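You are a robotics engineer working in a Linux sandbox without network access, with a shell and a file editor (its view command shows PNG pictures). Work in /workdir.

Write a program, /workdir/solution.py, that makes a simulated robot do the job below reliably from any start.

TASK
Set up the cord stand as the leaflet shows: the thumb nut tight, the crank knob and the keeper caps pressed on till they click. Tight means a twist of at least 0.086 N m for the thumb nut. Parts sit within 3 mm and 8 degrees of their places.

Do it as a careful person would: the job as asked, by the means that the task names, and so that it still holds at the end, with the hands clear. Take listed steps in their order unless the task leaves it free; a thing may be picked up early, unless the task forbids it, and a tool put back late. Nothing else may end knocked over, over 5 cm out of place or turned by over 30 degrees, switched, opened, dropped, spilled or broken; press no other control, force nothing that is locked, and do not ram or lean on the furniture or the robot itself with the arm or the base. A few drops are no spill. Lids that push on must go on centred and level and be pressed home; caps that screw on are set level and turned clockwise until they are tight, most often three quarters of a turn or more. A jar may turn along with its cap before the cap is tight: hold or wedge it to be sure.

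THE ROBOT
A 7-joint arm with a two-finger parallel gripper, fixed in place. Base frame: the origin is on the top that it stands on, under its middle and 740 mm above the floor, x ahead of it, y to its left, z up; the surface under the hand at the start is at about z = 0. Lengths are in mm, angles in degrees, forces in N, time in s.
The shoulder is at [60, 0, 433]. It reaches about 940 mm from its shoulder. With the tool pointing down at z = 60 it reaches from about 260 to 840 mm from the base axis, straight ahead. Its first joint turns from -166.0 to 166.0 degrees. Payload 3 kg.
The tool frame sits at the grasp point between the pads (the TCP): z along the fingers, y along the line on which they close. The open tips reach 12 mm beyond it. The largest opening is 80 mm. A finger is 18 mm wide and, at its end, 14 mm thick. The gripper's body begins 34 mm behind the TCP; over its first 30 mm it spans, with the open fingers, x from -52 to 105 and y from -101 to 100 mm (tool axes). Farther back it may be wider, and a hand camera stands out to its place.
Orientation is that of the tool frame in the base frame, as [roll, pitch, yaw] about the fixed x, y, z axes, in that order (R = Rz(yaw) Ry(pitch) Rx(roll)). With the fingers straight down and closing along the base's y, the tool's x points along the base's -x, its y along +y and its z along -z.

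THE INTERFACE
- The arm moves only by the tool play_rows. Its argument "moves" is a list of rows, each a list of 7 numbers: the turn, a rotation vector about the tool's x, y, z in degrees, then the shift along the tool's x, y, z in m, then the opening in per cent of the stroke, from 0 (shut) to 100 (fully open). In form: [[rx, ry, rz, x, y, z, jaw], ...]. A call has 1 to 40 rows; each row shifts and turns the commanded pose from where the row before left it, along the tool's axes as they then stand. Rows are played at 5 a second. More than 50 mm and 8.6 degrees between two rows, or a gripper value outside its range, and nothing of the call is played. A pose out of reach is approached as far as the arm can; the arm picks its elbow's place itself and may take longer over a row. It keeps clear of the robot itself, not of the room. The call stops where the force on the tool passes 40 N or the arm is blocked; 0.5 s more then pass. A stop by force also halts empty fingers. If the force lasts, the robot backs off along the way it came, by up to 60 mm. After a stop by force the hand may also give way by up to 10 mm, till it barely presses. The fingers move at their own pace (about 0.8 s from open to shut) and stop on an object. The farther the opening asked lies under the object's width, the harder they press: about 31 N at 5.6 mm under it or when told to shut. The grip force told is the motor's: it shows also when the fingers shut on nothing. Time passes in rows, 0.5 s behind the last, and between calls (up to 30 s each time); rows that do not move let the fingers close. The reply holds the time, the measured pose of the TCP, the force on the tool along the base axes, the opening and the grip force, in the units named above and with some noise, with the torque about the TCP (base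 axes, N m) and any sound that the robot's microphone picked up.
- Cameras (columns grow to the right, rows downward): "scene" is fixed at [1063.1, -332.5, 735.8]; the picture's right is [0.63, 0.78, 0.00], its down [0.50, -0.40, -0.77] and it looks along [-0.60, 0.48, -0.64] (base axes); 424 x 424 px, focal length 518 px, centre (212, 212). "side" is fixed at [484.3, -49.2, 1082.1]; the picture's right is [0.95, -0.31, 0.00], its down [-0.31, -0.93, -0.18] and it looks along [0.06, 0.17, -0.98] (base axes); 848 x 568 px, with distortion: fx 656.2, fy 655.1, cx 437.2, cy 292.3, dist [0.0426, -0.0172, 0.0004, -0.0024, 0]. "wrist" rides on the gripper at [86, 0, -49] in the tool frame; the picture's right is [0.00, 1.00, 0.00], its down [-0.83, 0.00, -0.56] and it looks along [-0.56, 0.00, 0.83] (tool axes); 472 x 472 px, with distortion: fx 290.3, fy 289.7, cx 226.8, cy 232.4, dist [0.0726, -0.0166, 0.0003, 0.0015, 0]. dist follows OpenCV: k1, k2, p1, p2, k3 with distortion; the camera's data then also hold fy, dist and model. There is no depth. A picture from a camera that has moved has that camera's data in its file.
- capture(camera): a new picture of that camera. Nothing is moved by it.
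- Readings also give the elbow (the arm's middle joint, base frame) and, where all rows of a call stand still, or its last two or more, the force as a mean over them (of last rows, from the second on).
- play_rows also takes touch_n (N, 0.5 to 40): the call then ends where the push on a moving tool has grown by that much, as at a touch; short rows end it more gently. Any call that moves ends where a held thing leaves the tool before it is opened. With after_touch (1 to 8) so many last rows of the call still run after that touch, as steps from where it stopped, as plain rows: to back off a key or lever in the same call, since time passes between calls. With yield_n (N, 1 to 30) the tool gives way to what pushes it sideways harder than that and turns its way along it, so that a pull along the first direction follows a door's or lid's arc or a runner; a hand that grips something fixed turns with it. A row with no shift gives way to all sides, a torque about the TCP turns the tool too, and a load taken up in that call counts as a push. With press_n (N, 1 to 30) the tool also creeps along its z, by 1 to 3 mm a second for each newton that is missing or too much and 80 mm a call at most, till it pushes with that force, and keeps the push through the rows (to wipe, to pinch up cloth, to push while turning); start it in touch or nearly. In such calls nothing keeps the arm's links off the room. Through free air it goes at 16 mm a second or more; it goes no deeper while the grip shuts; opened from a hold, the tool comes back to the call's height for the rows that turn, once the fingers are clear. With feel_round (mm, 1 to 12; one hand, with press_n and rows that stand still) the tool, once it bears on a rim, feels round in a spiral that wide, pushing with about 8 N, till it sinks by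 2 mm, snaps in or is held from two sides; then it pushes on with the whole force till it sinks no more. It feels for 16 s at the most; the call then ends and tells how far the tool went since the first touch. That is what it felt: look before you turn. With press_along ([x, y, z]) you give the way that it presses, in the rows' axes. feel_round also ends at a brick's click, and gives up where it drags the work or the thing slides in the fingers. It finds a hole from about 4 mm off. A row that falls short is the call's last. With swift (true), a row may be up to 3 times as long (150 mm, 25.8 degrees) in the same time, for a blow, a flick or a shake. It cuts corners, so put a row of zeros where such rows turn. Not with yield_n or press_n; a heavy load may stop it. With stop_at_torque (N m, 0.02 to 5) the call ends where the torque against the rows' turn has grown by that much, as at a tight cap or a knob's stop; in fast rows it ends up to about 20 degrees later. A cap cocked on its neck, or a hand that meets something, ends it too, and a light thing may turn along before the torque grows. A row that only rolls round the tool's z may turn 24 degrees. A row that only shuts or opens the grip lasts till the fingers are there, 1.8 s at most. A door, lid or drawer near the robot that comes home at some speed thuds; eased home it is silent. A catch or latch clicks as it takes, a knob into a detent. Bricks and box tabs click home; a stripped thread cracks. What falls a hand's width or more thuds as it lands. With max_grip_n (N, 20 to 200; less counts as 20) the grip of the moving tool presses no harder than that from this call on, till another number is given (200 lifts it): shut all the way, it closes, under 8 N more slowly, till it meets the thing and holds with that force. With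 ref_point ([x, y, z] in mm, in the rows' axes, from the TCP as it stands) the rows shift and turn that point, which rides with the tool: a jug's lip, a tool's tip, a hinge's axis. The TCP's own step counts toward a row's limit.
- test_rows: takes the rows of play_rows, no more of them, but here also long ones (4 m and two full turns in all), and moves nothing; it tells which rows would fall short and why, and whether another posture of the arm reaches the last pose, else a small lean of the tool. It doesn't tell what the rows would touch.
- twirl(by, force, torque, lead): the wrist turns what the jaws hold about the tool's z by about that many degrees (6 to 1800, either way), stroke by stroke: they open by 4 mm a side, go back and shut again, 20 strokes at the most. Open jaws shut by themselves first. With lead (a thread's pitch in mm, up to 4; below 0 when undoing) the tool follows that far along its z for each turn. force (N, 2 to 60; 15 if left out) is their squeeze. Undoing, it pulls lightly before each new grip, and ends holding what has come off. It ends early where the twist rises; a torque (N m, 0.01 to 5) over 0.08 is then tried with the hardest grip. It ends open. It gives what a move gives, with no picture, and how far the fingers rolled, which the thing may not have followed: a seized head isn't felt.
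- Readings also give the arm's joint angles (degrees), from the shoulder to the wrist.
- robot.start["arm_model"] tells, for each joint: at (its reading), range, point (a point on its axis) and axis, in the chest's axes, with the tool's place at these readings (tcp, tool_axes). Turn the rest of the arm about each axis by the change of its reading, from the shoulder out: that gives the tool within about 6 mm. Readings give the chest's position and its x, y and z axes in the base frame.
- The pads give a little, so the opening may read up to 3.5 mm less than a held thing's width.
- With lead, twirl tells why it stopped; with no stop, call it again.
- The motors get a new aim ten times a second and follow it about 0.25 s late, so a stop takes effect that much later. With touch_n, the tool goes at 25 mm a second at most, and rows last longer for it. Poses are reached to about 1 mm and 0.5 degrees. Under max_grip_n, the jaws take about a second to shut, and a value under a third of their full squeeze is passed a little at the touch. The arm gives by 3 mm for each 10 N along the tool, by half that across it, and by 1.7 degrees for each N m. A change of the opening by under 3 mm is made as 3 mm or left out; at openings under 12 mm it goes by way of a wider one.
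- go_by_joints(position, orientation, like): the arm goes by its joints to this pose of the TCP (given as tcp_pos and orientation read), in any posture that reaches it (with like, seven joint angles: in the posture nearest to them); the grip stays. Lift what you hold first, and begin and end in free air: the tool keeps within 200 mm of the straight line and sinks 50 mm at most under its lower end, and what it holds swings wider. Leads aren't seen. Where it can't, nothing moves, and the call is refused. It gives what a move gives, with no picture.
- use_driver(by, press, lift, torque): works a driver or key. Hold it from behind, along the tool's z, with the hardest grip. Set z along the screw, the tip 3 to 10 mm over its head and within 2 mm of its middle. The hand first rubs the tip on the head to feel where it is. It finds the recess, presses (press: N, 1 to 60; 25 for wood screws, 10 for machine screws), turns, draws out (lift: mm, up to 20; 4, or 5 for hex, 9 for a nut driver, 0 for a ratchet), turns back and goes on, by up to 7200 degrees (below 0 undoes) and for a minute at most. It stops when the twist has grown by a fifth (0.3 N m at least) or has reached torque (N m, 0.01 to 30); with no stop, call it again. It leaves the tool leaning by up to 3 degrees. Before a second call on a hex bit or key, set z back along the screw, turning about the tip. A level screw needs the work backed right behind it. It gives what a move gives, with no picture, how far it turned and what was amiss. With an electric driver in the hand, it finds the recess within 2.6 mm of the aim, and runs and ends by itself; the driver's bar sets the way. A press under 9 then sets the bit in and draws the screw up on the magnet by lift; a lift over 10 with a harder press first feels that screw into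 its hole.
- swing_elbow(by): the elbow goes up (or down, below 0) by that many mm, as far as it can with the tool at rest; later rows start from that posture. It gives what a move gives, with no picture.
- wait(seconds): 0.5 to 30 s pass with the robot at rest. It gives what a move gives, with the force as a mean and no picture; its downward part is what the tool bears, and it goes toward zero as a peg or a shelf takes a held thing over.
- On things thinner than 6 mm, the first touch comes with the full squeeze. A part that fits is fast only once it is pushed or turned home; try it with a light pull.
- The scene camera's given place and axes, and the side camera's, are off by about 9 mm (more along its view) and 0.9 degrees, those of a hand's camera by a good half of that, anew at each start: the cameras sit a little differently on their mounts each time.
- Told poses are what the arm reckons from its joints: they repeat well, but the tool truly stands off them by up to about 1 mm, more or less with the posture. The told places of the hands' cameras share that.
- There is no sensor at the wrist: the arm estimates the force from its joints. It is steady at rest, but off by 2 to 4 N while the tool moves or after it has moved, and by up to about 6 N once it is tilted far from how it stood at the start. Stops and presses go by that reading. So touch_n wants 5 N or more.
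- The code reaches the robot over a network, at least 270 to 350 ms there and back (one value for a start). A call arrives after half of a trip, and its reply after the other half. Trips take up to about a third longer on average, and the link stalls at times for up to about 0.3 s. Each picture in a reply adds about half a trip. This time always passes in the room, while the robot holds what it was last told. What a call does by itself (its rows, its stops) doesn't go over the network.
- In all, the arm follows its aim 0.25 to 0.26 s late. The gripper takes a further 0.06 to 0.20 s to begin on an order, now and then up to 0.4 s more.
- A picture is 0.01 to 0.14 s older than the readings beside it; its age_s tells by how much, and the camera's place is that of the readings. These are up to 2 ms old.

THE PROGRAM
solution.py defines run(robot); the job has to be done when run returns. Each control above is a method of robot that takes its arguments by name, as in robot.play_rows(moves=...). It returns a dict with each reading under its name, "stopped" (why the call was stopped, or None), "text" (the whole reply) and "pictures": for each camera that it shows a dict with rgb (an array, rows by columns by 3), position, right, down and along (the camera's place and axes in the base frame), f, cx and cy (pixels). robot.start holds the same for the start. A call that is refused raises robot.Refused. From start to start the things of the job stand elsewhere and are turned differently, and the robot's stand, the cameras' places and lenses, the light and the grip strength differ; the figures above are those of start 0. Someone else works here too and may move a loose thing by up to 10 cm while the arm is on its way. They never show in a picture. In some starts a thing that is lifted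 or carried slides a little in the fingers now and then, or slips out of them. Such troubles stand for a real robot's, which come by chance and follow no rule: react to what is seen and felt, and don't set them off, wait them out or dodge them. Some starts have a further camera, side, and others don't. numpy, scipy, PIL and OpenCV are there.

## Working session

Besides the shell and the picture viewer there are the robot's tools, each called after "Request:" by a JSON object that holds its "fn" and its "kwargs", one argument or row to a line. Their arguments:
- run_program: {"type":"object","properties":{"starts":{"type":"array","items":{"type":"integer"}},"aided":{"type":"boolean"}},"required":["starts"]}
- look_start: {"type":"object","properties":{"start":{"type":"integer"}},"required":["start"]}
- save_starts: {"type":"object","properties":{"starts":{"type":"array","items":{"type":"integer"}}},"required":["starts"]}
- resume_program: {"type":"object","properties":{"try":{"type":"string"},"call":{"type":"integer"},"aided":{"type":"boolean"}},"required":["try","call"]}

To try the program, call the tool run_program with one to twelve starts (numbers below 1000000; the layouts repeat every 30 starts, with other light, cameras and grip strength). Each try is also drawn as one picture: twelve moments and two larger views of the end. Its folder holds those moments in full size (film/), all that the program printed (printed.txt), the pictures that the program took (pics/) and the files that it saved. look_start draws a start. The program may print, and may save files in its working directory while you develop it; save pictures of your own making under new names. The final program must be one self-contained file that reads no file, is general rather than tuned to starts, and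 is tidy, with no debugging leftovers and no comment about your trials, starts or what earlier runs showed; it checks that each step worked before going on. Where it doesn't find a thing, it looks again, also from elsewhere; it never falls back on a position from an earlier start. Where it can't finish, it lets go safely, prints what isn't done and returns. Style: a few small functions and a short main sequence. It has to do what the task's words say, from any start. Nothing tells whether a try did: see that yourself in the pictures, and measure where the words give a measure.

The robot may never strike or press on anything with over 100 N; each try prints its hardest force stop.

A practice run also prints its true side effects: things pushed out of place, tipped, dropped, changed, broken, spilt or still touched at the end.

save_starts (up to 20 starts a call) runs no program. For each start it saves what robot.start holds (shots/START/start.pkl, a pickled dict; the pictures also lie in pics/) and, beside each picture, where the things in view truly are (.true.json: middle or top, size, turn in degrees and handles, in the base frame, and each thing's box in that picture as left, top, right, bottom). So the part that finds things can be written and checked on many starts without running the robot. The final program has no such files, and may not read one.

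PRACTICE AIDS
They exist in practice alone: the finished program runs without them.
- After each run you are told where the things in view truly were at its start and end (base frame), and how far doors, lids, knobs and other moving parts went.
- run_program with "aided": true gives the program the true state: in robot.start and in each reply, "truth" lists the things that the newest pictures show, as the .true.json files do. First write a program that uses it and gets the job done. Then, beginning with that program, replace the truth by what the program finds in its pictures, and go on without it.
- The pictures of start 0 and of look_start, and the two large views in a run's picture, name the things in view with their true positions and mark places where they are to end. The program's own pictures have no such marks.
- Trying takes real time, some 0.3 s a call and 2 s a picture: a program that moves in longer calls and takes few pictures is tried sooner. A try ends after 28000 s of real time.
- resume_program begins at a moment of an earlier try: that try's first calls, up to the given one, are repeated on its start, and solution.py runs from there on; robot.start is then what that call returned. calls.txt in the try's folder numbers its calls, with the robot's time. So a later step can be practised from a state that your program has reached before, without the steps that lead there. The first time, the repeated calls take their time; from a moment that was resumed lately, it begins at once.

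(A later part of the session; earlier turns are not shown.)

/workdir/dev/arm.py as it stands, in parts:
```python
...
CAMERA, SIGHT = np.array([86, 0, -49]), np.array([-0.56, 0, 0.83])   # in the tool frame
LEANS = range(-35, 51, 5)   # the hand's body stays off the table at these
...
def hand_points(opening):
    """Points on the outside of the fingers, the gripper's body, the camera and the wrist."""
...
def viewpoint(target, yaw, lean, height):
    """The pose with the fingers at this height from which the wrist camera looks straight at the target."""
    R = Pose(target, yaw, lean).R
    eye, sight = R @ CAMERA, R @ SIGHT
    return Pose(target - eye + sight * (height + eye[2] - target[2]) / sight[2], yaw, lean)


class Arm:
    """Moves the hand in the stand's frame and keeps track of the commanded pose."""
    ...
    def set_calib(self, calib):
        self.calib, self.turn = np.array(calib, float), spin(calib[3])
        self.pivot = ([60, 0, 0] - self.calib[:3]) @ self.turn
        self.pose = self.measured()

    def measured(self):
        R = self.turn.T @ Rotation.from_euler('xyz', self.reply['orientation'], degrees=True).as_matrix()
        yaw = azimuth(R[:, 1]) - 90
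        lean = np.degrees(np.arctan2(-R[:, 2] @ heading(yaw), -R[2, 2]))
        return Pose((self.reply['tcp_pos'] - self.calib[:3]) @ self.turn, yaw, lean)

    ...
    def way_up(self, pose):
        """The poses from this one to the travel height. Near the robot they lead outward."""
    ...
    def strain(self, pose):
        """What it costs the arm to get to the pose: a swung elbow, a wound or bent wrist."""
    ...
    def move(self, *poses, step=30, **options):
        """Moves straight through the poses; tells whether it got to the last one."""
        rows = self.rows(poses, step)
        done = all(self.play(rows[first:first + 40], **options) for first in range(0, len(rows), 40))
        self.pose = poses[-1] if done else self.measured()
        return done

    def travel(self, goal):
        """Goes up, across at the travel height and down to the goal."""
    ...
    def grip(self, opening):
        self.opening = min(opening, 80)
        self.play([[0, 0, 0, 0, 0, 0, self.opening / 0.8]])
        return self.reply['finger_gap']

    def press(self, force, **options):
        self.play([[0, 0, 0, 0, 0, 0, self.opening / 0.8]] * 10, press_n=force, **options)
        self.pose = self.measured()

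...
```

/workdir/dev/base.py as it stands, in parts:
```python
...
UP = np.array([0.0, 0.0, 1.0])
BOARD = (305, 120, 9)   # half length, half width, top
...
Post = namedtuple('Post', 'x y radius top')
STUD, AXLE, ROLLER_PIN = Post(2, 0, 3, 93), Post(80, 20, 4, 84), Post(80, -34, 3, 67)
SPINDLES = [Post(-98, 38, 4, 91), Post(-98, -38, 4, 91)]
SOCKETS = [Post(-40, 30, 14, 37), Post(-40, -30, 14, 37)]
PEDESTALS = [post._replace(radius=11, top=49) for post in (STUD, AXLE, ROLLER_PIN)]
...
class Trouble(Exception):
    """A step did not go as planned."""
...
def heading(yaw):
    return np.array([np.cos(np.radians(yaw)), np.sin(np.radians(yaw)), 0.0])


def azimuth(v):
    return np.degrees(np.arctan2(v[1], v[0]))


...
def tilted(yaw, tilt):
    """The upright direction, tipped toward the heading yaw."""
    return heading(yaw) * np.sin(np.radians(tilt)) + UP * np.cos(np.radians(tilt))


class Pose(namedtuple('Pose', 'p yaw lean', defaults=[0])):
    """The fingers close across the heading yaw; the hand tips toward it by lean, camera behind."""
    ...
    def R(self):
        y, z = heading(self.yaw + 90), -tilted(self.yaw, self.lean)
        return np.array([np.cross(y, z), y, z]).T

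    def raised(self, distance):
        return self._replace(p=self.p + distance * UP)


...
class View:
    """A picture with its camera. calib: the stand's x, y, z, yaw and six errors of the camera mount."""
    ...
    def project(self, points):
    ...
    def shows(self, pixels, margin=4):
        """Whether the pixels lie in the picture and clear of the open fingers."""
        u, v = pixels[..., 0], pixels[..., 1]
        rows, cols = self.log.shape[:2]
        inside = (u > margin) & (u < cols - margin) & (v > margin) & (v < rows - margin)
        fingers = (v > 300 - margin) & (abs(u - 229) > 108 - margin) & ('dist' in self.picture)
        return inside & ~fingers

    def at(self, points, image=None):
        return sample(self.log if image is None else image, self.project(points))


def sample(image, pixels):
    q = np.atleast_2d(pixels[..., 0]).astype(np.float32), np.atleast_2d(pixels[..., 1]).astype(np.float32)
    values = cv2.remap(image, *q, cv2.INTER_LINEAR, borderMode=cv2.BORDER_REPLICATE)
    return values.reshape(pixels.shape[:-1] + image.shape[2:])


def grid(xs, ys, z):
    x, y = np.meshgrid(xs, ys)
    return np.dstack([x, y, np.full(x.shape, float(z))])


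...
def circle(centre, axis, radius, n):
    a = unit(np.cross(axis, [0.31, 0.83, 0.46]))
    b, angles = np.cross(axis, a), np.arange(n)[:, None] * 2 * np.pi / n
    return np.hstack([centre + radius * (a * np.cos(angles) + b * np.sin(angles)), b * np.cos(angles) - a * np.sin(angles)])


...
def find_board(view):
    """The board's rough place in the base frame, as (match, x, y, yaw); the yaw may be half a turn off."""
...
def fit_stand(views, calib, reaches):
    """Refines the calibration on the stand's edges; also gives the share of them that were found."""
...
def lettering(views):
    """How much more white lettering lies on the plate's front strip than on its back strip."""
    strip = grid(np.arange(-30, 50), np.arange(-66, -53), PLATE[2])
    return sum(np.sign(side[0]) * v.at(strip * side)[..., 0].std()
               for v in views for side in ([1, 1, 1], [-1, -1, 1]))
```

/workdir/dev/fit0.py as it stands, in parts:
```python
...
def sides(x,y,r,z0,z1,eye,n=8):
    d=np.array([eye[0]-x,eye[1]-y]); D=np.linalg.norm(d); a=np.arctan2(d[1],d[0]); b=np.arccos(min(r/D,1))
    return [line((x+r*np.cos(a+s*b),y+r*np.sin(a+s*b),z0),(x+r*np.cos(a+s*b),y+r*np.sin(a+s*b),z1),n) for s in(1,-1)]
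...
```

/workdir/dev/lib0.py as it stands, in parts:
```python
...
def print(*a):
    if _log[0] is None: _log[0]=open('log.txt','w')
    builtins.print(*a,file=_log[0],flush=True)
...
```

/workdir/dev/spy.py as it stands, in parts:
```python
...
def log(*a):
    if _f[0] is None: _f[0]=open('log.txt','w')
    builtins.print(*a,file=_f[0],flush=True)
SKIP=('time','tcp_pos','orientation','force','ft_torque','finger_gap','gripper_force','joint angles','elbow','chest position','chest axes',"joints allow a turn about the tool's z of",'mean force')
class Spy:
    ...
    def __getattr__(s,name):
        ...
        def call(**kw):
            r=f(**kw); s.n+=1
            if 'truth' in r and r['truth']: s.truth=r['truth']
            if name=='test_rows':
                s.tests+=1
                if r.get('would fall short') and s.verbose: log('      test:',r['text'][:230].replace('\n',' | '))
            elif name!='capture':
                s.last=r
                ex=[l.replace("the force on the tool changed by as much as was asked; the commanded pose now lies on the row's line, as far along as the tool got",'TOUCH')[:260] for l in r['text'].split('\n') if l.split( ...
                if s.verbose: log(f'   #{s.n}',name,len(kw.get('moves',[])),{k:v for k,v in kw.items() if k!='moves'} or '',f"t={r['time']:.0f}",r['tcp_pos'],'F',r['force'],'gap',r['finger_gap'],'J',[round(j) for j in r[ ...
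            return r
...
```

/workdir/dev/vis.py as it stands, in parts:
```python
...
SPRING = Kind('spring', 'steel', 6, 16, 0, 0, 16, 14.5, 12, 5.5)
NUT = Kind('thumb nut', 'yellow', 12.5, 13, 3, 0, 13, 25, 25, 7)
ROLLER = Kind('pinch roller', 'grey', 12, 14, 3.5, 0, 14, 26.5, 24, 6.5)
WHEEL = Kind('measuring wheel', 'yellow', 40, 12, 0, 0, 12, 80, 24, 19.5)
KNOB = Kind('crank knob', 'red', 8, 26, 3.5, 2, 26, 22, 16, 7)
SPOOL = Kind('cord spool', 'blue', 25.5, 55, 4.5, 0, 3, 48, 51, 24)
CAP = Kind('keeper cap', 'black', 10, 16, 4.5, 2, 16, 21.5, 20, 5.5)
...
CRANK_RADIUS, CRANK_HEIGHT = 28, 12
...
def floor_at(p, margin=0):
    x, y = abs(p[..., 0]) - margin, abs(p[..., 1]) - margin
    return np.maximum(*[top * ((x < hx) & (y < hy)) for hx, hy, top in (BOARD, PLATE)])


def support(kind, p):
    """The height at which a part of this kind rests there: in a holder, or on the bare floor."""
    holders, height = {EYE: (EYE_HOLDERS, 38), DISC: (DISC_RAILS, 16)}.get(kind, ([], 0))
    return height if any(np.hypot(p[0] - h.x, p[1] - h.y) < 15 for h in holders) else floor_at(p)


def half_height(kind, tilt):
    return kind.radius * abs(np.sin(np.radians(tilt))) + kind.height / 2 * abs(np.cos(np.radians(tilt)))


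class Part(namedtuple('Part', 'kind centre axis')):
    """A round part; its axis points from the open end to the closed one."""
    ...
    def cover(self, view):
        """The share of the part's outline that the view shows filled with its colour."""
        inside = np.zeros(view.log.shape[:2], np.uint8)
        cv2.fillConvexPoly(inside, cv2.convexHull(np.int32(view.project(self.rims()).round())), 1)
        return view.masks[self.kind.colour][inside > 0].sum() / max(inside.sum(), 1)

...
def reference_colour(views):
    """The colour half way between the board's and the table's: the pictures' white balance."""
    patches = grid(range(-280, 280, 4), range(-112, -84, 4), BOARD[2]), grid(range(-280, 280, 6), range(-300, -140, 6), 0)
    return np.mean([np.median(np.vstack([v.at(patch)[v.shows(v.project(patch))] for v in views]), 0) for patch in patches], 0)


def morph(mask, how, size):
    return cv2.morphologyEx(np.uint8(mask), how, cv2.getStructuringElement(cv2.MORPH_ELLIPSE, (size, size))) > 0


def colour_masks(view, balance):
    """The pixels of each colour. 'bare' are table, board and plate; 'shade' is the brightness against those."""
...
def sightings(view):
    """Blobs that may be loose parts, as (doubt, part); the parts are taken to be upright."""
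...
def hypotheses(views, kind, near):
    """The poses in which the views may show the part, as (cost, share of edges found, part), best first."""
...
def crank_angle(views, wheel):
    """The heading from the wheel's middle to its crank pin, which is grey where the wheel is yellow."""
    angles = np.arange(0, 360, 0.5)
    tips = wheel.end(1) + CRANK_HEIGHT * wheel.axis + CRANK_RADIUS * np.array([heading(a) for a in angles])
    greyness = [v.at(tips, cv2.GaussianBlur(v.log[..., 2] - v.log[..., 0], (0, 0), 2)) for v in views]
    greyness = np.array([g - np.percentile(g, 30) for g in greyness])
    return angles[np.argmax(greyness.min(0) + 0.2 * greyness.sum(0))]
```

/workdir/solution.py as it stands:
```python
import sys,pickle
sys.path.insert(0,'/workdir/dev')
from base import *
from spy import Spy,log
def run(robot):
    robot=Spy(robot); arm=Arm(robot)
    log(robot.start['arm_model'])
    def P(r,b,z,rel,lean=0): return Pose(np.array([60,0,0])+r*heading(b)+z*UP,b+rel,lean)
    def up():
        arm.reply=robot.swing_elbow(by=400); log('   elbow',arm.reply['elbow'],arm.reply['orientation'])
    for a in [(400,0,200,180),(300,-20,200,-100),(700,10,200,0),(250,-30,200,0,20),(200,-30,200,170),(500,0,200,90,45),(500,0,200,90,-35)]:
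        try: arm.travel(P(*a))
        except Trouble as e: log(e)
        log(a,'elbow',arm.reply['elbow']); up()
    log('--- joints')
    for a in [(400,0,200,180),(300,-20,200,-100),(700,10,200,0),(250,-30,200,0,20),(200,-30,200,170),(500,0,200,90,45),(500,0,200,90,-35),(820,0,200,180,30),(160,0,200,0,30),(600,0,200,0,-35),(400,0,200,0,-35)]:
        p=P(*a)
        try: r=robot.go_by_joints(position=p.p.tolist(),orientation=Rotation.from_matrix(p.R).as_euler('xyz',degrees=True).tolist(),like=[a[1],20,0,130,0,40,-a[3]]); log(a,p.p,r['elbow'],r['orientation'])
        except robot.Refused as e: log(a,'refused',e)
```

```bash
cd /workdir/dev && sed -i 's/^EYE_HOLDERS = .*/EYE_HOLDERS = [Post(-260, -15, 14, 56), Post(-190, -15, 14, 56)]   # with what they hold/; s/^DISC_RAILS = .*/DISC_RAILS = [Post(178, -20, 17, 22), Post(233, -20, 17, 22)]/' base.py && cat > scene.py <<'EOF'
from vis import *

# ---------------------------------------------------------------- the work place

MAP_X, MAP_Y, MAP_STEP = 700, 500, 4


class Scene:
    """What is known of the table: the stand and all on it, the loose parts, other things in the way."""

    def __init__(self, robot):
        self.arm = Arm(robot)
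        self.posts = [STUD, AXLE, ROLLER_PIN, *SPINDLES, *SOCKETS, *PEDESTALS, *EYE_HOLDERS, *DISC_RAILS]
        self.loose = [(-9, Part(kind, np.array([h.x, h.y, support(kind, h) + half_height(kind, tilt)]), UP))
                      for kind, holders, tilt in ((EYE, EYE_HOLDERS, 90), (DISC, DISC_RAILS, 0)) for h in holders]
        self.clutter = np.full((2 * MAP_Y // MAP_STEP, 2 * MAP_X // MAP_STEP), -99.0)
        self.balance = None
        self.random = np.random.default_rng(0)

    def room(self, points, target=None, loose=True):
        """The least distance of the points from all that stands on the table, leaving out the target part."""
        posts = np.array(self.posts + [Post(*p.centre[:2], p.kind.radius + 2, p.centre[2] + max(p.kind.height / 2, 10))
                                       for _, p in self.loose if loose])
        if target:
            posts = posts[np.hypot(*(posts[:, :2] - target.centre[:2]).T) > target.kind.gap / 2 + 5]
        x, y, z = points[points[:, 2] < 125].T[:, :, None]
        gaps = np.maximum(np.hypot(x - posts[:, 0], y - posts[:, 1]) - posts[:, 2], z - posts[:, 3])
        above = points[:, 2] - sample(self.clutter, (points[:, :2] + [MAP_X, MAP_Y]) / MAP_STEP)
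        return min(gaps.min(initial=99), above.min())

    def choose(self, options, opening=80, target=None):
        """Of the options (cost, pose, ...), the best once room and reach are counted."""
        hand, best, least = hand_points(opening), None, np.inf
        for cost, pose, *more in sorted(options, key=lambda option: option[0]):
            if cost + 1 >= least:
                break
            room = self.room(pose.p + hand @ pose.R.T, target)
            cost += 3 * max(12 - room, 0) + self.random.random() if room > 1.5 else np.inf
            if cost < least:
                cost += self.arm.strain(pose)
            if cost < least:
                best, least = (pose, *more), cost
        if best is None:
            raise Trouble('the hand has no room or does not reach there')
        return best

    def look(self):
        view = self.arm.look()
        if self.balance is not None:
            self.note(view)
        return view

    def look_at(self, target, height, turn, lean=0, part=None):
        """Looks at the target from about that side (against its bearing), or from the next best one."""
        def option(swing, tip):
            pose = viewpoint(target, azimuth(target - self.arm.pivot) + turn + swing, tip, height)
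            hidden = part and self.room(np.linspace(target, pose.p + pose.R @ CAMERA, 50), part) < part.kind.radius
            return abs(swing) / 4 + abs(tip - lean) / 3 + (30 if hidden else 0), pose
        pose, = self.choose([option(swing, tip) for swing in range(-180, 180, 20) for tip in range(-30, 51, 10)])
        self.arm.travel(pose)
        return self.look()

    def note(self, view):
        """Adds the loose parts that the view shows, keeping the surest sighting of each."""
        view.masks = colour_masks(view, self.balance)
        for doubt, part in sightings(view):
            if self.room(np.linspace(part.centre, view.p, 120), loose=False) > 3:
                same = [s for s in self.loose if s[1].kind is part.kind and self.near(s[1], part.centre)]
                self.forget(part)
                self.loose.append(min(same + [(doubt, part)], key=lambda s: s[0]))

    @staticmethod
    def near(part, point):
        return np.hypot(*(part.centre - point)[:2]) < part.kind.radius + 10

    def forget(self, part):
        self.loose = [s for s in self.loose if s[1].kind is not part.kind or not self.near(s[1], part.centre)]

    def survey(self, turn=0):
        rows = [(100, (-300, -100, 100, 280)), (-60, (330, 110, -110, -330)), (-220, (-330, -110, 110, 330))]
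        return [self.look_at(np.array([x, y, 0.0]), 200, turn) for y, xs in rows for x in xs]

    def map_clutter(self, views):
        """Large areas without table are things 60 mm high; behind the board they rise like the leaflet."""
        floor = grid(range(-MAP_X, MAP_X, MAP_STEP), range(-MAP_Y, MAP_Y, MAP_STEP), 0)
        seen = [v.shows(v.project(floor)) & (np.linalg.norm(floor - v.p, axis=2) < 750) for v in views]
        green = sum(v.at(floor, np.float32(v.masks['green'])) * s for v, s in zip(views, seen)) / np.maximum(sum(seen), 1)
        things = morph(cv2.blur(np.maximum(green, floor_at(floor) > 0), (7, 7)) < 0.45, cv2.MORPH_OPEN, 23)
        depth = MAP_STEP * cv2.distanceTransform(np.uint8(things), cv2.DIST_L2, 5) * (floor[..., 1] > BOARD[1])
        self.clutter = np.where(things, np.maximum(60, depth * np.tan(np.radians(60))), -99.0)

    def find_stand(self):
        """Finds the stand in the scene picture, or else by looking round, and checks it from above."""
        arm = self.arm
        rough = find_board(View(arm.robot.start['pictures']['scene'], arm.calib))
        for x, y in [rough[1:3]] + [550 * heading(bearing)[:2] for bearing in (0, 35, -35, 70, -70)]:
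            view = self.look_at(np.array([x, y, 20.0]), 300, 0, lean=10)
            match, x, y, yaw = find_board(view)
            calib, share = fit_stand([view], np.r_[x, y, 0, yaw, np.zeros(6)], (12, 8))
            if match > 0.15 and share > 0.5 and abs(lettering([view])) > 0.03:
                calib[3] += 180 * (lettering([view]) < 0)
                arm.set_calib(calib)
                return view
        raise Trouble('the stand was not found')

    def explore(self):
        """Measures the stand and the camera's mount, and takes stock of the table."""
        views = [self.find_stand()]
        for turn, lean, height in (-80, 0, 170), (0, 20, 150), (90, 0, 150), (180, 0, 190):
            views.append(self.look_at(40 * UP, height, turn, lean))
        self.arm.set_calib(fit_stand(views, self.arm.calib, (20, 12, 8, 5, 3, 2))[0])
        views += self.survey()
        calib, share = fit_stand(views, self.arm.calib, (4, 2, 1.5))
        if share < 0.5:
            raise Trouble('the stand could not be measured')
        self.arm.set_calib(calib)
        self.balance = reference_colour(views)
        for view in views:
            view.masks = colour_masks(view, self.balance)
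        self.map_clutter(views)
        for view in views:
            self.note(view)

    def inspect(self, guess):
        """Looks at a part from three sides; gives its pose and the views, or None if it is not there."""
        kind = guess.kind
        views = [self.look_at(guess.centre, 110 + guess.centre[2], turn, part=guess) for turn in (-75, 45, 165)]
        self.forget(guess)
        for cost, share, part, misfit in hypotheses(views, kind, guess.centre)[:1]:
            if cost < 5:
                levels = [support(kind, p) for p in circle(part.centre, UP, kind.radius / 2, 8)]
                sunk = min(np.array(levels) + half_height(kind, part.tilt) - part.centre[2], key=abs)
                part = part._replace(centre=part.centre + UP * sunk * (abs(sunk) < 5))
                self.forget(part)
                self.loose.append((-10, part))
                return part, views

    def find(self, kind):
        """Goes through the places where such a part was seen; if it is at none, surveys the table anew."""
        for turn in None, 90, 180:
            if turn:
                self.survey(turn)
            for _ in range(6):
                guesses = [s for s in self.loose if s[1].kind is kind]
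                found = guesses and self.inspect(min(guesses, key=lambda s: s[0])[1])
                if found:
                    return found
        raise Trouble(f'no {kind.name} was found')
EOF
cat > act.py <<'EOF'
from scene import *

# ---------------------------------------------------------------- handling

# A part, the post it goes on, the height of its foot there, and the push that it needs.
Step = namedtuple('Step', 'kind post seat push', defaults=[0])
STEPS = [*[Step(EYE, socket, 23, 15) for socket in SOCKETS],
         Step(DISC, STUD, 49), Step(DISC, STUD, 55), Step(SPRING, STUD, 61), Step(NUT, STUD, 83),
         Step(ROLLER, ROLLER_PIN, 49), Step(WHEEL, AXLE, 49), Step(KNOB, None, 61, 22),
         *[Step(SPOOL, spindle, 23) for spindle in SPINDLES],
         *[Step(CAP, spindle, 80, 22) for spindle in SPINDLES], Step(CAP, AXLE, 73, 22)]
NUT_RUN, NUT_TORQUE = 6, 0.16

# How to take a part, and how to set it down again: the hand's lean and height then (None: mount it).
Grasp = namedtuple('Grasp', 'pose lay height')


def foot(kind):
    return 38 if kind is EYE else kind.height / 2


def tip_height(lean):
    return 13 * np.cos(np.radians(lean)) + 9 * abs(np.sin(np.radians(lean)))


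def grasps(part, yaws):
    """Ways to take the part with their costs. What is not upright is turned on the way to the work spot."""
    kind = part.kind
    fingers = hand_points(kind.gap + 10)
    steady = np.degrees(np.arctan2(kind.radius, kind.height / 2)) / 2
    for yaw, cost in yaws:
        tilt = np.degrees(np.arctan2(part.axis @ heading(yaw), part.axis[2]))
        for lean in LEANS:
            for goal, price in (0, 0), (90, 50), (-90, 50), (180, 100 if kind.bevel else 0):
                lay = np.clip(lean + wrap(goal - tilt), LEANS[0], LEANS[-1])
                off = abs(wrap(tilt + lay - lean - goal))
                if off > steady:
                    continue
                new_up = tilted(yaw, lean - lay)
                shift = kind.grip * part.axis * np.sign(part.axis @ tilted(yaw, lean) + 1e-6)
                rest = half_height(kind, tilt + lay - lean)
                extra = new_up * max(tip_height(lay) - rest - shift @ new_up, 0)
                pose = Pose(part.centre + shift + extra, yaw, lean)
                points = pose.p + fingers @ pose.R.T
                lift = max((floor_at(points, 2) + 1 - points[:, 2]).max(), 0)
                reach = np.linalg.norm(extra + lift * UP)
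                direct = lean == 0 and abs(tilt) < 1 or lean == 0 and abs(tilt) > 179 and not kind.bevel
                height = rest + (shift + extra + lift * UP) @ new_up
                if reach < 11.5:
                    total = cost + price + reach + 10 * off / steady + (abs(lean) + abs(lay)) / 10 + (0 if direct else 25)
                    yield total, pose.raised(lift), None if direct and goal in (0, 180) else lay, height


def take(scene, part, pose):
    """Checks from just above that the part is still there, then grips it."""
    arm = scene.arm
    arm.travel(pose.raised(45))
    if part.cover(scene.look()) < 0.3:
        scene.forget(part)
        raise Trouble(f'the {part.kind.name} is no longer there')
    arm.grip(part.kind.gap + 20)
    if not (arm.move(pose.raised(15), step=5, touch_n=12) and arm.move(pose, step=2.5, touch_n=12)):
        raise Trouble('the fingers met something')
    scene.forget(part)
    arm.travel_height = 170 + foot(part.kind)
    arm.grip(0)
    arm.move(pose.raised(25), step=8)
    check_held(arm, part.kind)


def check_held(arm, kind):
    if abs(arm.reply['finger_gap'] + 1 - kind.gap) > 2.5:
        raise Trouble(f'the {kind.name} is not in the fingers')


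def let_go(arm, kind):
    arm.grip(max(kind.gap, arm.reply['finger_gap']) + 12)
    arm.move(arm.pose.raised(50), step=15)
    arm.travel_height = 170
    arm.grip(80)


def set_down(scene, kind, lay, height):
    """Puts the held part on a free spot of the table where the hand can come at it from all sides."""
    arm, options = scene.arm, []
    for spot in grid(range(-360, 361, 30), range(-290, -170, 30), 0).reshape(-1, 3):
        bearing, distance = azimuth(spot - arm.pivot), np.linalg.norm(spot - arm.pivot)
        cost = max(100 - scene.room(circle(spot, UP, 20, 8)[:, :3]), 0) / 3 + abs(distance - 480) / 20
        options += [(cost + abs(turn - 90) / 20, Pose(spot + height * UP, bearing + turn, lay)) for turn in (-90, 60, 90, 120)]
    pose, = scene.choose(options, kind.gap + 12)
    arm.travel(pose.raised(12))
    check_held(arm, kind)
    arm.move(pose, step=1.2, touch_n=6)
    let_go(arm, kind)
    scene.loose.append((-11, Part(kind, pose.p * [1, 1, 0] + kind.height / 2 * UP, UP)))


def fetch(scene, kind):
    """Ends with such a part upright in the fingers. Gives the height of the grasp over the part's foot,
    and the yaws of the hand at which the part is turned as the leaflet shows."""
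    for _ in range(5):
        part, views = scene.find(kind)
        yaws, aims = [(yaw, 0) for yaw in range(0, 360, 15)], range(0, 360, 15)
        if kind is EYE:
            yaws, aims = [(azimuth(part.axis) + side, 0) for side in (90, -90)], (90, -90)
            part = part._replace(axis=UP)
        elif 1 < part.tilt < 179:
            skews = (0, -15, 15, -30, 30) if abs(part.tilt - 90) < 5 else (0,)
            yaws = [(azimuth(part.axis) + side + skew, 2 * abs(skew)) for side in (0, 180) for skew in skews]
        elif kind is WHEEL:
            crank = crank_angle(views, part)
            yaws = [(crank + aim, scene.arm.strain(Pose(np.array([*AXLE[:2], 100]), aim)) + abs(wrap(2 * aim)) / 10)
                    for aim in (-45, -20, 0, 20, 45, 135, 160, 180, 200, 225)]
        pose, lay, height = scene.choose(grasps(part, yaws), kind.gap + 20, part)
        take(scene, part, pose)
        if lay is None:
            return pose.p[2] - part.centre[2] + foot(kind), [pose.yaw - crank] if kind is WHEEL else aims
        set_down(scene, kind, lay, height)
    raise Trouble(f'the {kind.name} does not stay upright')


def insert(scene, step, hang, aims):
    """Lowers the held part onto its post, feels for the hole if it bears on the tip, and pushes it home."""
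    arm, kind, post = scene.arm, step.kind, step.post
    seat = np.array([post.x, post.y, max(step.seat + hang, post.top - 31)])
    mid_range = azimuth(seat - arm.pivot) + 45
    options = [(abs(wrap(aim - mid_range)) / 20, Pose(seat, aim)) for aim in aims]
    home, = scene.choose(options, kind.gap + 12, Part(kind, seat, UP))
    entry = post.top + hang
    arm.travel(home.raised(entry + 8 - seat[2]))
    check_held(arm, kind)
    scene.arm.look()
    arm.move(home.raised(entry - 5 - seat[2]), step=1.3, touch_n=8) and arm.move(home, step=2, touch_n=8)
    if arm.measured().p[2] > entry - 4:
        arm.press(10, feel_round=5)
    if step.push:
        arm.press(step.push)
    check_held(arm, kind)
    if arm.measured().p[2] > seat[2] + 3:
        arm.move(home.raised(entry + 8 - seat[2]), step=5)
        raise Trouble(f'the {kind.name} does not go on')


def tighten(arm):
    for _ in range(6):
        arm.reply = arm.robot.twirl(by=720, force=15, torque=NUT_TORQUE, lead=1.0)
        arm.pose = arm.measured()
        if 'rose to the torque' in arm.reply['text']:
            return
    raise Trouble('the thumb nut does not get tight')


def seated(scene, step):
    kind, post = step.kind, step.post
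    part = Part(kind, np.array([post.x, post.y, step.seat + foot(kind) - NUT_RUN * (kind is NUT)]), heading(0) if kind is EYE else UP)
    views = [scene.look_at(part.centre, 150, turn, part=part) for turn in (-15, 105)]
    scene.posts.append(Post(post.x, post.y, kind.radius, part.centre[2] + half_height(kind, part.tilt)))
    return part, views


def crank_pin(scene):
    wheel = Part(WHEEL, np.array([AXLE.x, AXLE.y, 55.0]), UP)
    views = [scene.look_at(wheel.centre, 150, turn, part=wheel) for turn in (-75, 45, 165)]
    return Post(*(wheel.centre + CRANK_RADIUS * heading(crank_angle(views, wheel)))[:2], 2.5, 61 + CRANK_HEIGHT)


def mount(scene, step):
    if step.kind is KNOB:
        step = step._replace(post=crank_pin(scene))
    hang, aims = fetch(scene, step.kind)
    insert(scene, step, hang, aims)
    if step.kind is NUT:
        tighten(scene.arm)
    let_go(scene.arm, step.kind)
    seated(scene, step)


def run(robot):
    scene = Scene(robot)
    scene.explore()
    for step in STEPS:
        for attempt in range(3):
            try:
                mount(scene, step)
                break
            except Trouble as trouble:
                print(step.kind.name, trouble)
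                scene.arm.move(scene.arm.pose.raised(30))
                scene.arm.grip(80)
    scene.arm.move(*scene.arm.way_up(scene.arm.pose))
EOF
cat > debug.py <<'EOF'
"""development only: wraps the solution's functions with logging"""
import functools,time,traceback,pickle,numpy as np
from spy import Spy,log
def install(M,mods=()):
    S={}
    def loc(p): a=S['scene'].arm; return (np.array(p)-a.calib[:3])@a.turn
    def truth(kind,near):
        T=[t for t in (S['spy'].truth or []) if t['name'].split()[-1]==kind.name.split()[-1]]
        if not T: return 'no truth'
        t=min(T,key=lambda t:np.linalg.norm(loc(t['centre'])-near))
        return f"truth d={loc(t['centre'])-near} tilt {t.get('tilt')} yaw {M.wrap(t.get('yaw',0)-S['scene'].arm.calib[3]):.0f}"
    def fmt(x):
        if isinstance(x,M.Part): return f'{x.kind.name}@{x.centre} t{x.tilt:.0f} az{M.azimuth(x.axis):.0f}'
        if isinstance(x,M.Pose): return f'P({x.p} y{M.wrap(x.yaw):.0f} l{x.lean:.0f})'
        if isinstance(x,M.Step): return f'{x.kind.name} {x.seat}'
        if isinstance(x,M.Kind): return x.name
        if isinstance(x,(M.Scene,M.Arm)): return ''
        if isinstance(x,M.View): return 'V'
        if isinstance(x,(list,tuple,range)): return '['+' '.join(fmt(y) for y in list(x)[:6])+']'
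        if isinstance(x,(float,np.floating)): return f'{x:.2f}'
        return str(x)
    def wrap(owner,name,after=None,pre=True):
        f=getattr(owner,name,None)
        if f is None: return
        @functools.wraps(f)
        def g(*a,**k):
            if pre: log(f'> {name}',*map(fmt,a),f'[call {S["spy"].n}]')
            try: r=f(*a,**k)
            except M.Trouble as e: log(f'! {name} TROUBLE',e); raise
            if after: after(r,*a,**k)
            return r
        for o in (owner,)+(tuple(mods) if owner is M else ()):
            if hasattr(o,name): setattr(o,name,g)
    init=M.Scene.__init__
    def ini(self,robot): S['scene']=self; init(self,robot)
    M.Scene.__init__=ini
    def explored(r,sc):
        log('calib',np.round(sc.arm.calib,2).tolist()); log('loose',[f'{d:.1f} '+fmt(p) for d,p in sc.loose])
        import cv2; cv2.imwrite('clutter.png',np.uint8(np.clip(sc.clutter,0,255))[::-1])
    wrap(M.Scene,'explore',explored)
    def hyp(r,views,kind,near):
        log('  hyp',' | '.join(f'c{h[0]:.1f} q{h[1]:.2f} m{h[3]:.1f} t{h[2].tilt:.0f}' for h in r[:3]),fmt(r[0][2])+' '+truth(kind,r[0][2].centre) if r else '')
        S.setdefault('hyp',[]).append((kind.name,near,[v.picture for v in views],S['spy'].truth))
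    wrap(M,'hypotheses',hyp,False)
    wrap(M.Scene,'inspect'); wrap(M.Scene,'survey')
    wrap(M.Part,'cover',lambda r,p,v:log(f'  cover {r:.2f}',fmt(p),truth(p.kind,p.centre)),False)
    for n in 'mount take set_down insert tighten'.split(): wrap(M,n)
    wrap(M,'crank_angle',lambda r,v,w:log('  crank',r,truth(w.kind,w.centre)),False)
    def seat(r,sc,step):
        part,views=r; [part.cover(v) for v in views]
        S.setdefault('seat',[]).append((part.kind.name,part.centre,part.axis,[v.picture for v in views],S['spy'].truth))
    wrap(M,'seated',seat)
    look=M.Arm.look
    def lk(self):
        v=look(self)
        if self.opening==0 and S['spy'].truth:
            m=self.measured(); T=[t for t in S['spy'].truth if np.linalg.norm(loc(t['centre'])-m.p)<32]
            log('  inhand',[(t['name'],(loc(t['centre'])-m.p)@m.R,t.get('tilt')) for t in T],'tcp err',m.p-self.pose.p)
        return v
    M.Arm.look=lk
    def run(robot):
        S['spy']=Spy(robot); t=time.process_time()
        try: M.run(S['spy'])
        except Exception: log(traceback.format_exc()); raise
        finally:
            log('cpu',time.process_time()-t)
            if S.get('scene') is not None: pickle.dump(dict(calib=S['scene'].arm.calib,balance=S['scene'].balance,hyp=S.get('hyp'),seat=S.get('seat')),open('data.pkl','wb'))
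    return run
EOF
python3 - <<'EOF'
s=open('/workdir/dev/spy.py').read()
s=s.replace("{k:v for k,v in kw.items() if k!='moves'}","{k:v for k,v in kw.items() if k not in('moves','position','orientation','like')}")
open('/workdir/dev/spy.py','w').write(s)
EOF
cat > mk.py <<'EOF'
"""python3 mk.py dev|final : builds /workdir/solution.py"""
import re,sys
src=''
for n in 'base arm vis scene act'.split():
    s=open(f'/workdir/dev/{n}.py').read()
    src+=re.sub(r'^from (base|arm|vis|scene) import \*\n','\n',s)
src=re.sub(r'\n{4,}','\n\n\n',src)
if sys.argv[1]=='final': open('/workdir/solution.py','w').write(src)
else:
    open('/workdir/dev/whole.py','w').write(src)
    open('/workdir/solution.py','w').write("import sys\nsys.path.insert(0,'/workdir/dev')\nimport whole,debug\n_run=debug.install(whole)\ndef run(robot): _run(robot)\n")
EOF
python3 mk.py dev && cd .. && python3 -c "import solution"
```

```text
(no output)
```

Request:
{"fn": "run_program", "kwargs": {
  "starts": [25],
  "aided": true
}}

```text
start 25: the program ran to its end; ended at 1626 s after 774 calls; force stops 0; side effects: none; picture: runs/013_start25/film.png
truly, at the start (base frame, mm): cord spool middle [763.0, -350.0, 37.0], turned 180.0 degrees; guide eye middle [755.0, -270.0, 33.0], turned -90.0 degrees; tension disc middle [317.0, -265.0, 19.0], turned 180.0 degrees; cord spool middle [670.0, -345.0, 37.0], turned 81.0 degrees; guide eye middle [685.0, -270.0, 33.0], turned -90.0 degrees; tension disc middle [262.0, -265.0, 19.0], turned 180.0 degrees; tension spring middle [253.0, -220.0, 17.0], turned -45.0 degrees; measuring wheel middle [289.0, -387.0, 21.0], turned 67.0 degrees; pinch roller middle [128.0, -271.0, 7.0], turned 15.0 degrees; thumb nut middle [515.0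, -88.0, 7.0], turned -137.0 degrees; crank knob middle [253.0, -183.0, 17.0], turned -126.0 degrees; keeper cap middle [799.0, -172.0, 17.0], turned 45.0 degrees; keeper cap middle [765.0, -49.0, 8.0], turned 129.0 degrees; keeper cap middle [374.0, -114.0, 8.0], turned -21.0 degrees; cord stand base middle [495.0, -285.0, 51.0], turned 180.0 degrees; cord stand parts board middle [495.0, -285.0, 10.0], turned 180.0 degrees
truly, at the end (base frame, mm): cord spool middle [593.0, -247.0, 51.0], turned 97.0 degrees; guide eye middle [536.0, -315.0, 47.0], turned 0.0 degrees; tension disc middle [493.0, -285.0, 52.0], turned -150.0 degrees; cord spool middle [594.0, -323.0, 51.0], turned 156.0 degrees; guide eye middle [535.0, -255.0, 47.0], turned 0.0 degrees; tension disc middle [493.0, -285.0, 58.0], turned -120.0 degrees; tension spring middle [493.0, -284.0, 69.0], turned 60.0 degrees; measuring wheel middle [416.0, -305.0, 61.0], turned -179.0 degrees; pinch roller middle [415.0, -251.0, 56.0], turned -45.0 degrees; thumb nut middle [493.0, -285.0, 83.0], turned -82.0 degrees; crank knob middle [388.0, -305.0, 74.0], turned 5.0 degrees; keeper cap middle [415.0, -305.0, 81.0], turned 115.0 degrees; keeper cap middle [593.0, -247.0, 88.0], turned -159.0 degrees; keeper cap middle [593.0, -323.0, 88.0], turned -65.0 degrees; cord stand base middle [495.0, -285.0, 51.0], turned -180.0 degrees; cord stand parts board middle [495.0, -285.0, 10.0], turned 180.0 degrees
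crank knob the crank knob does not stay upright
```

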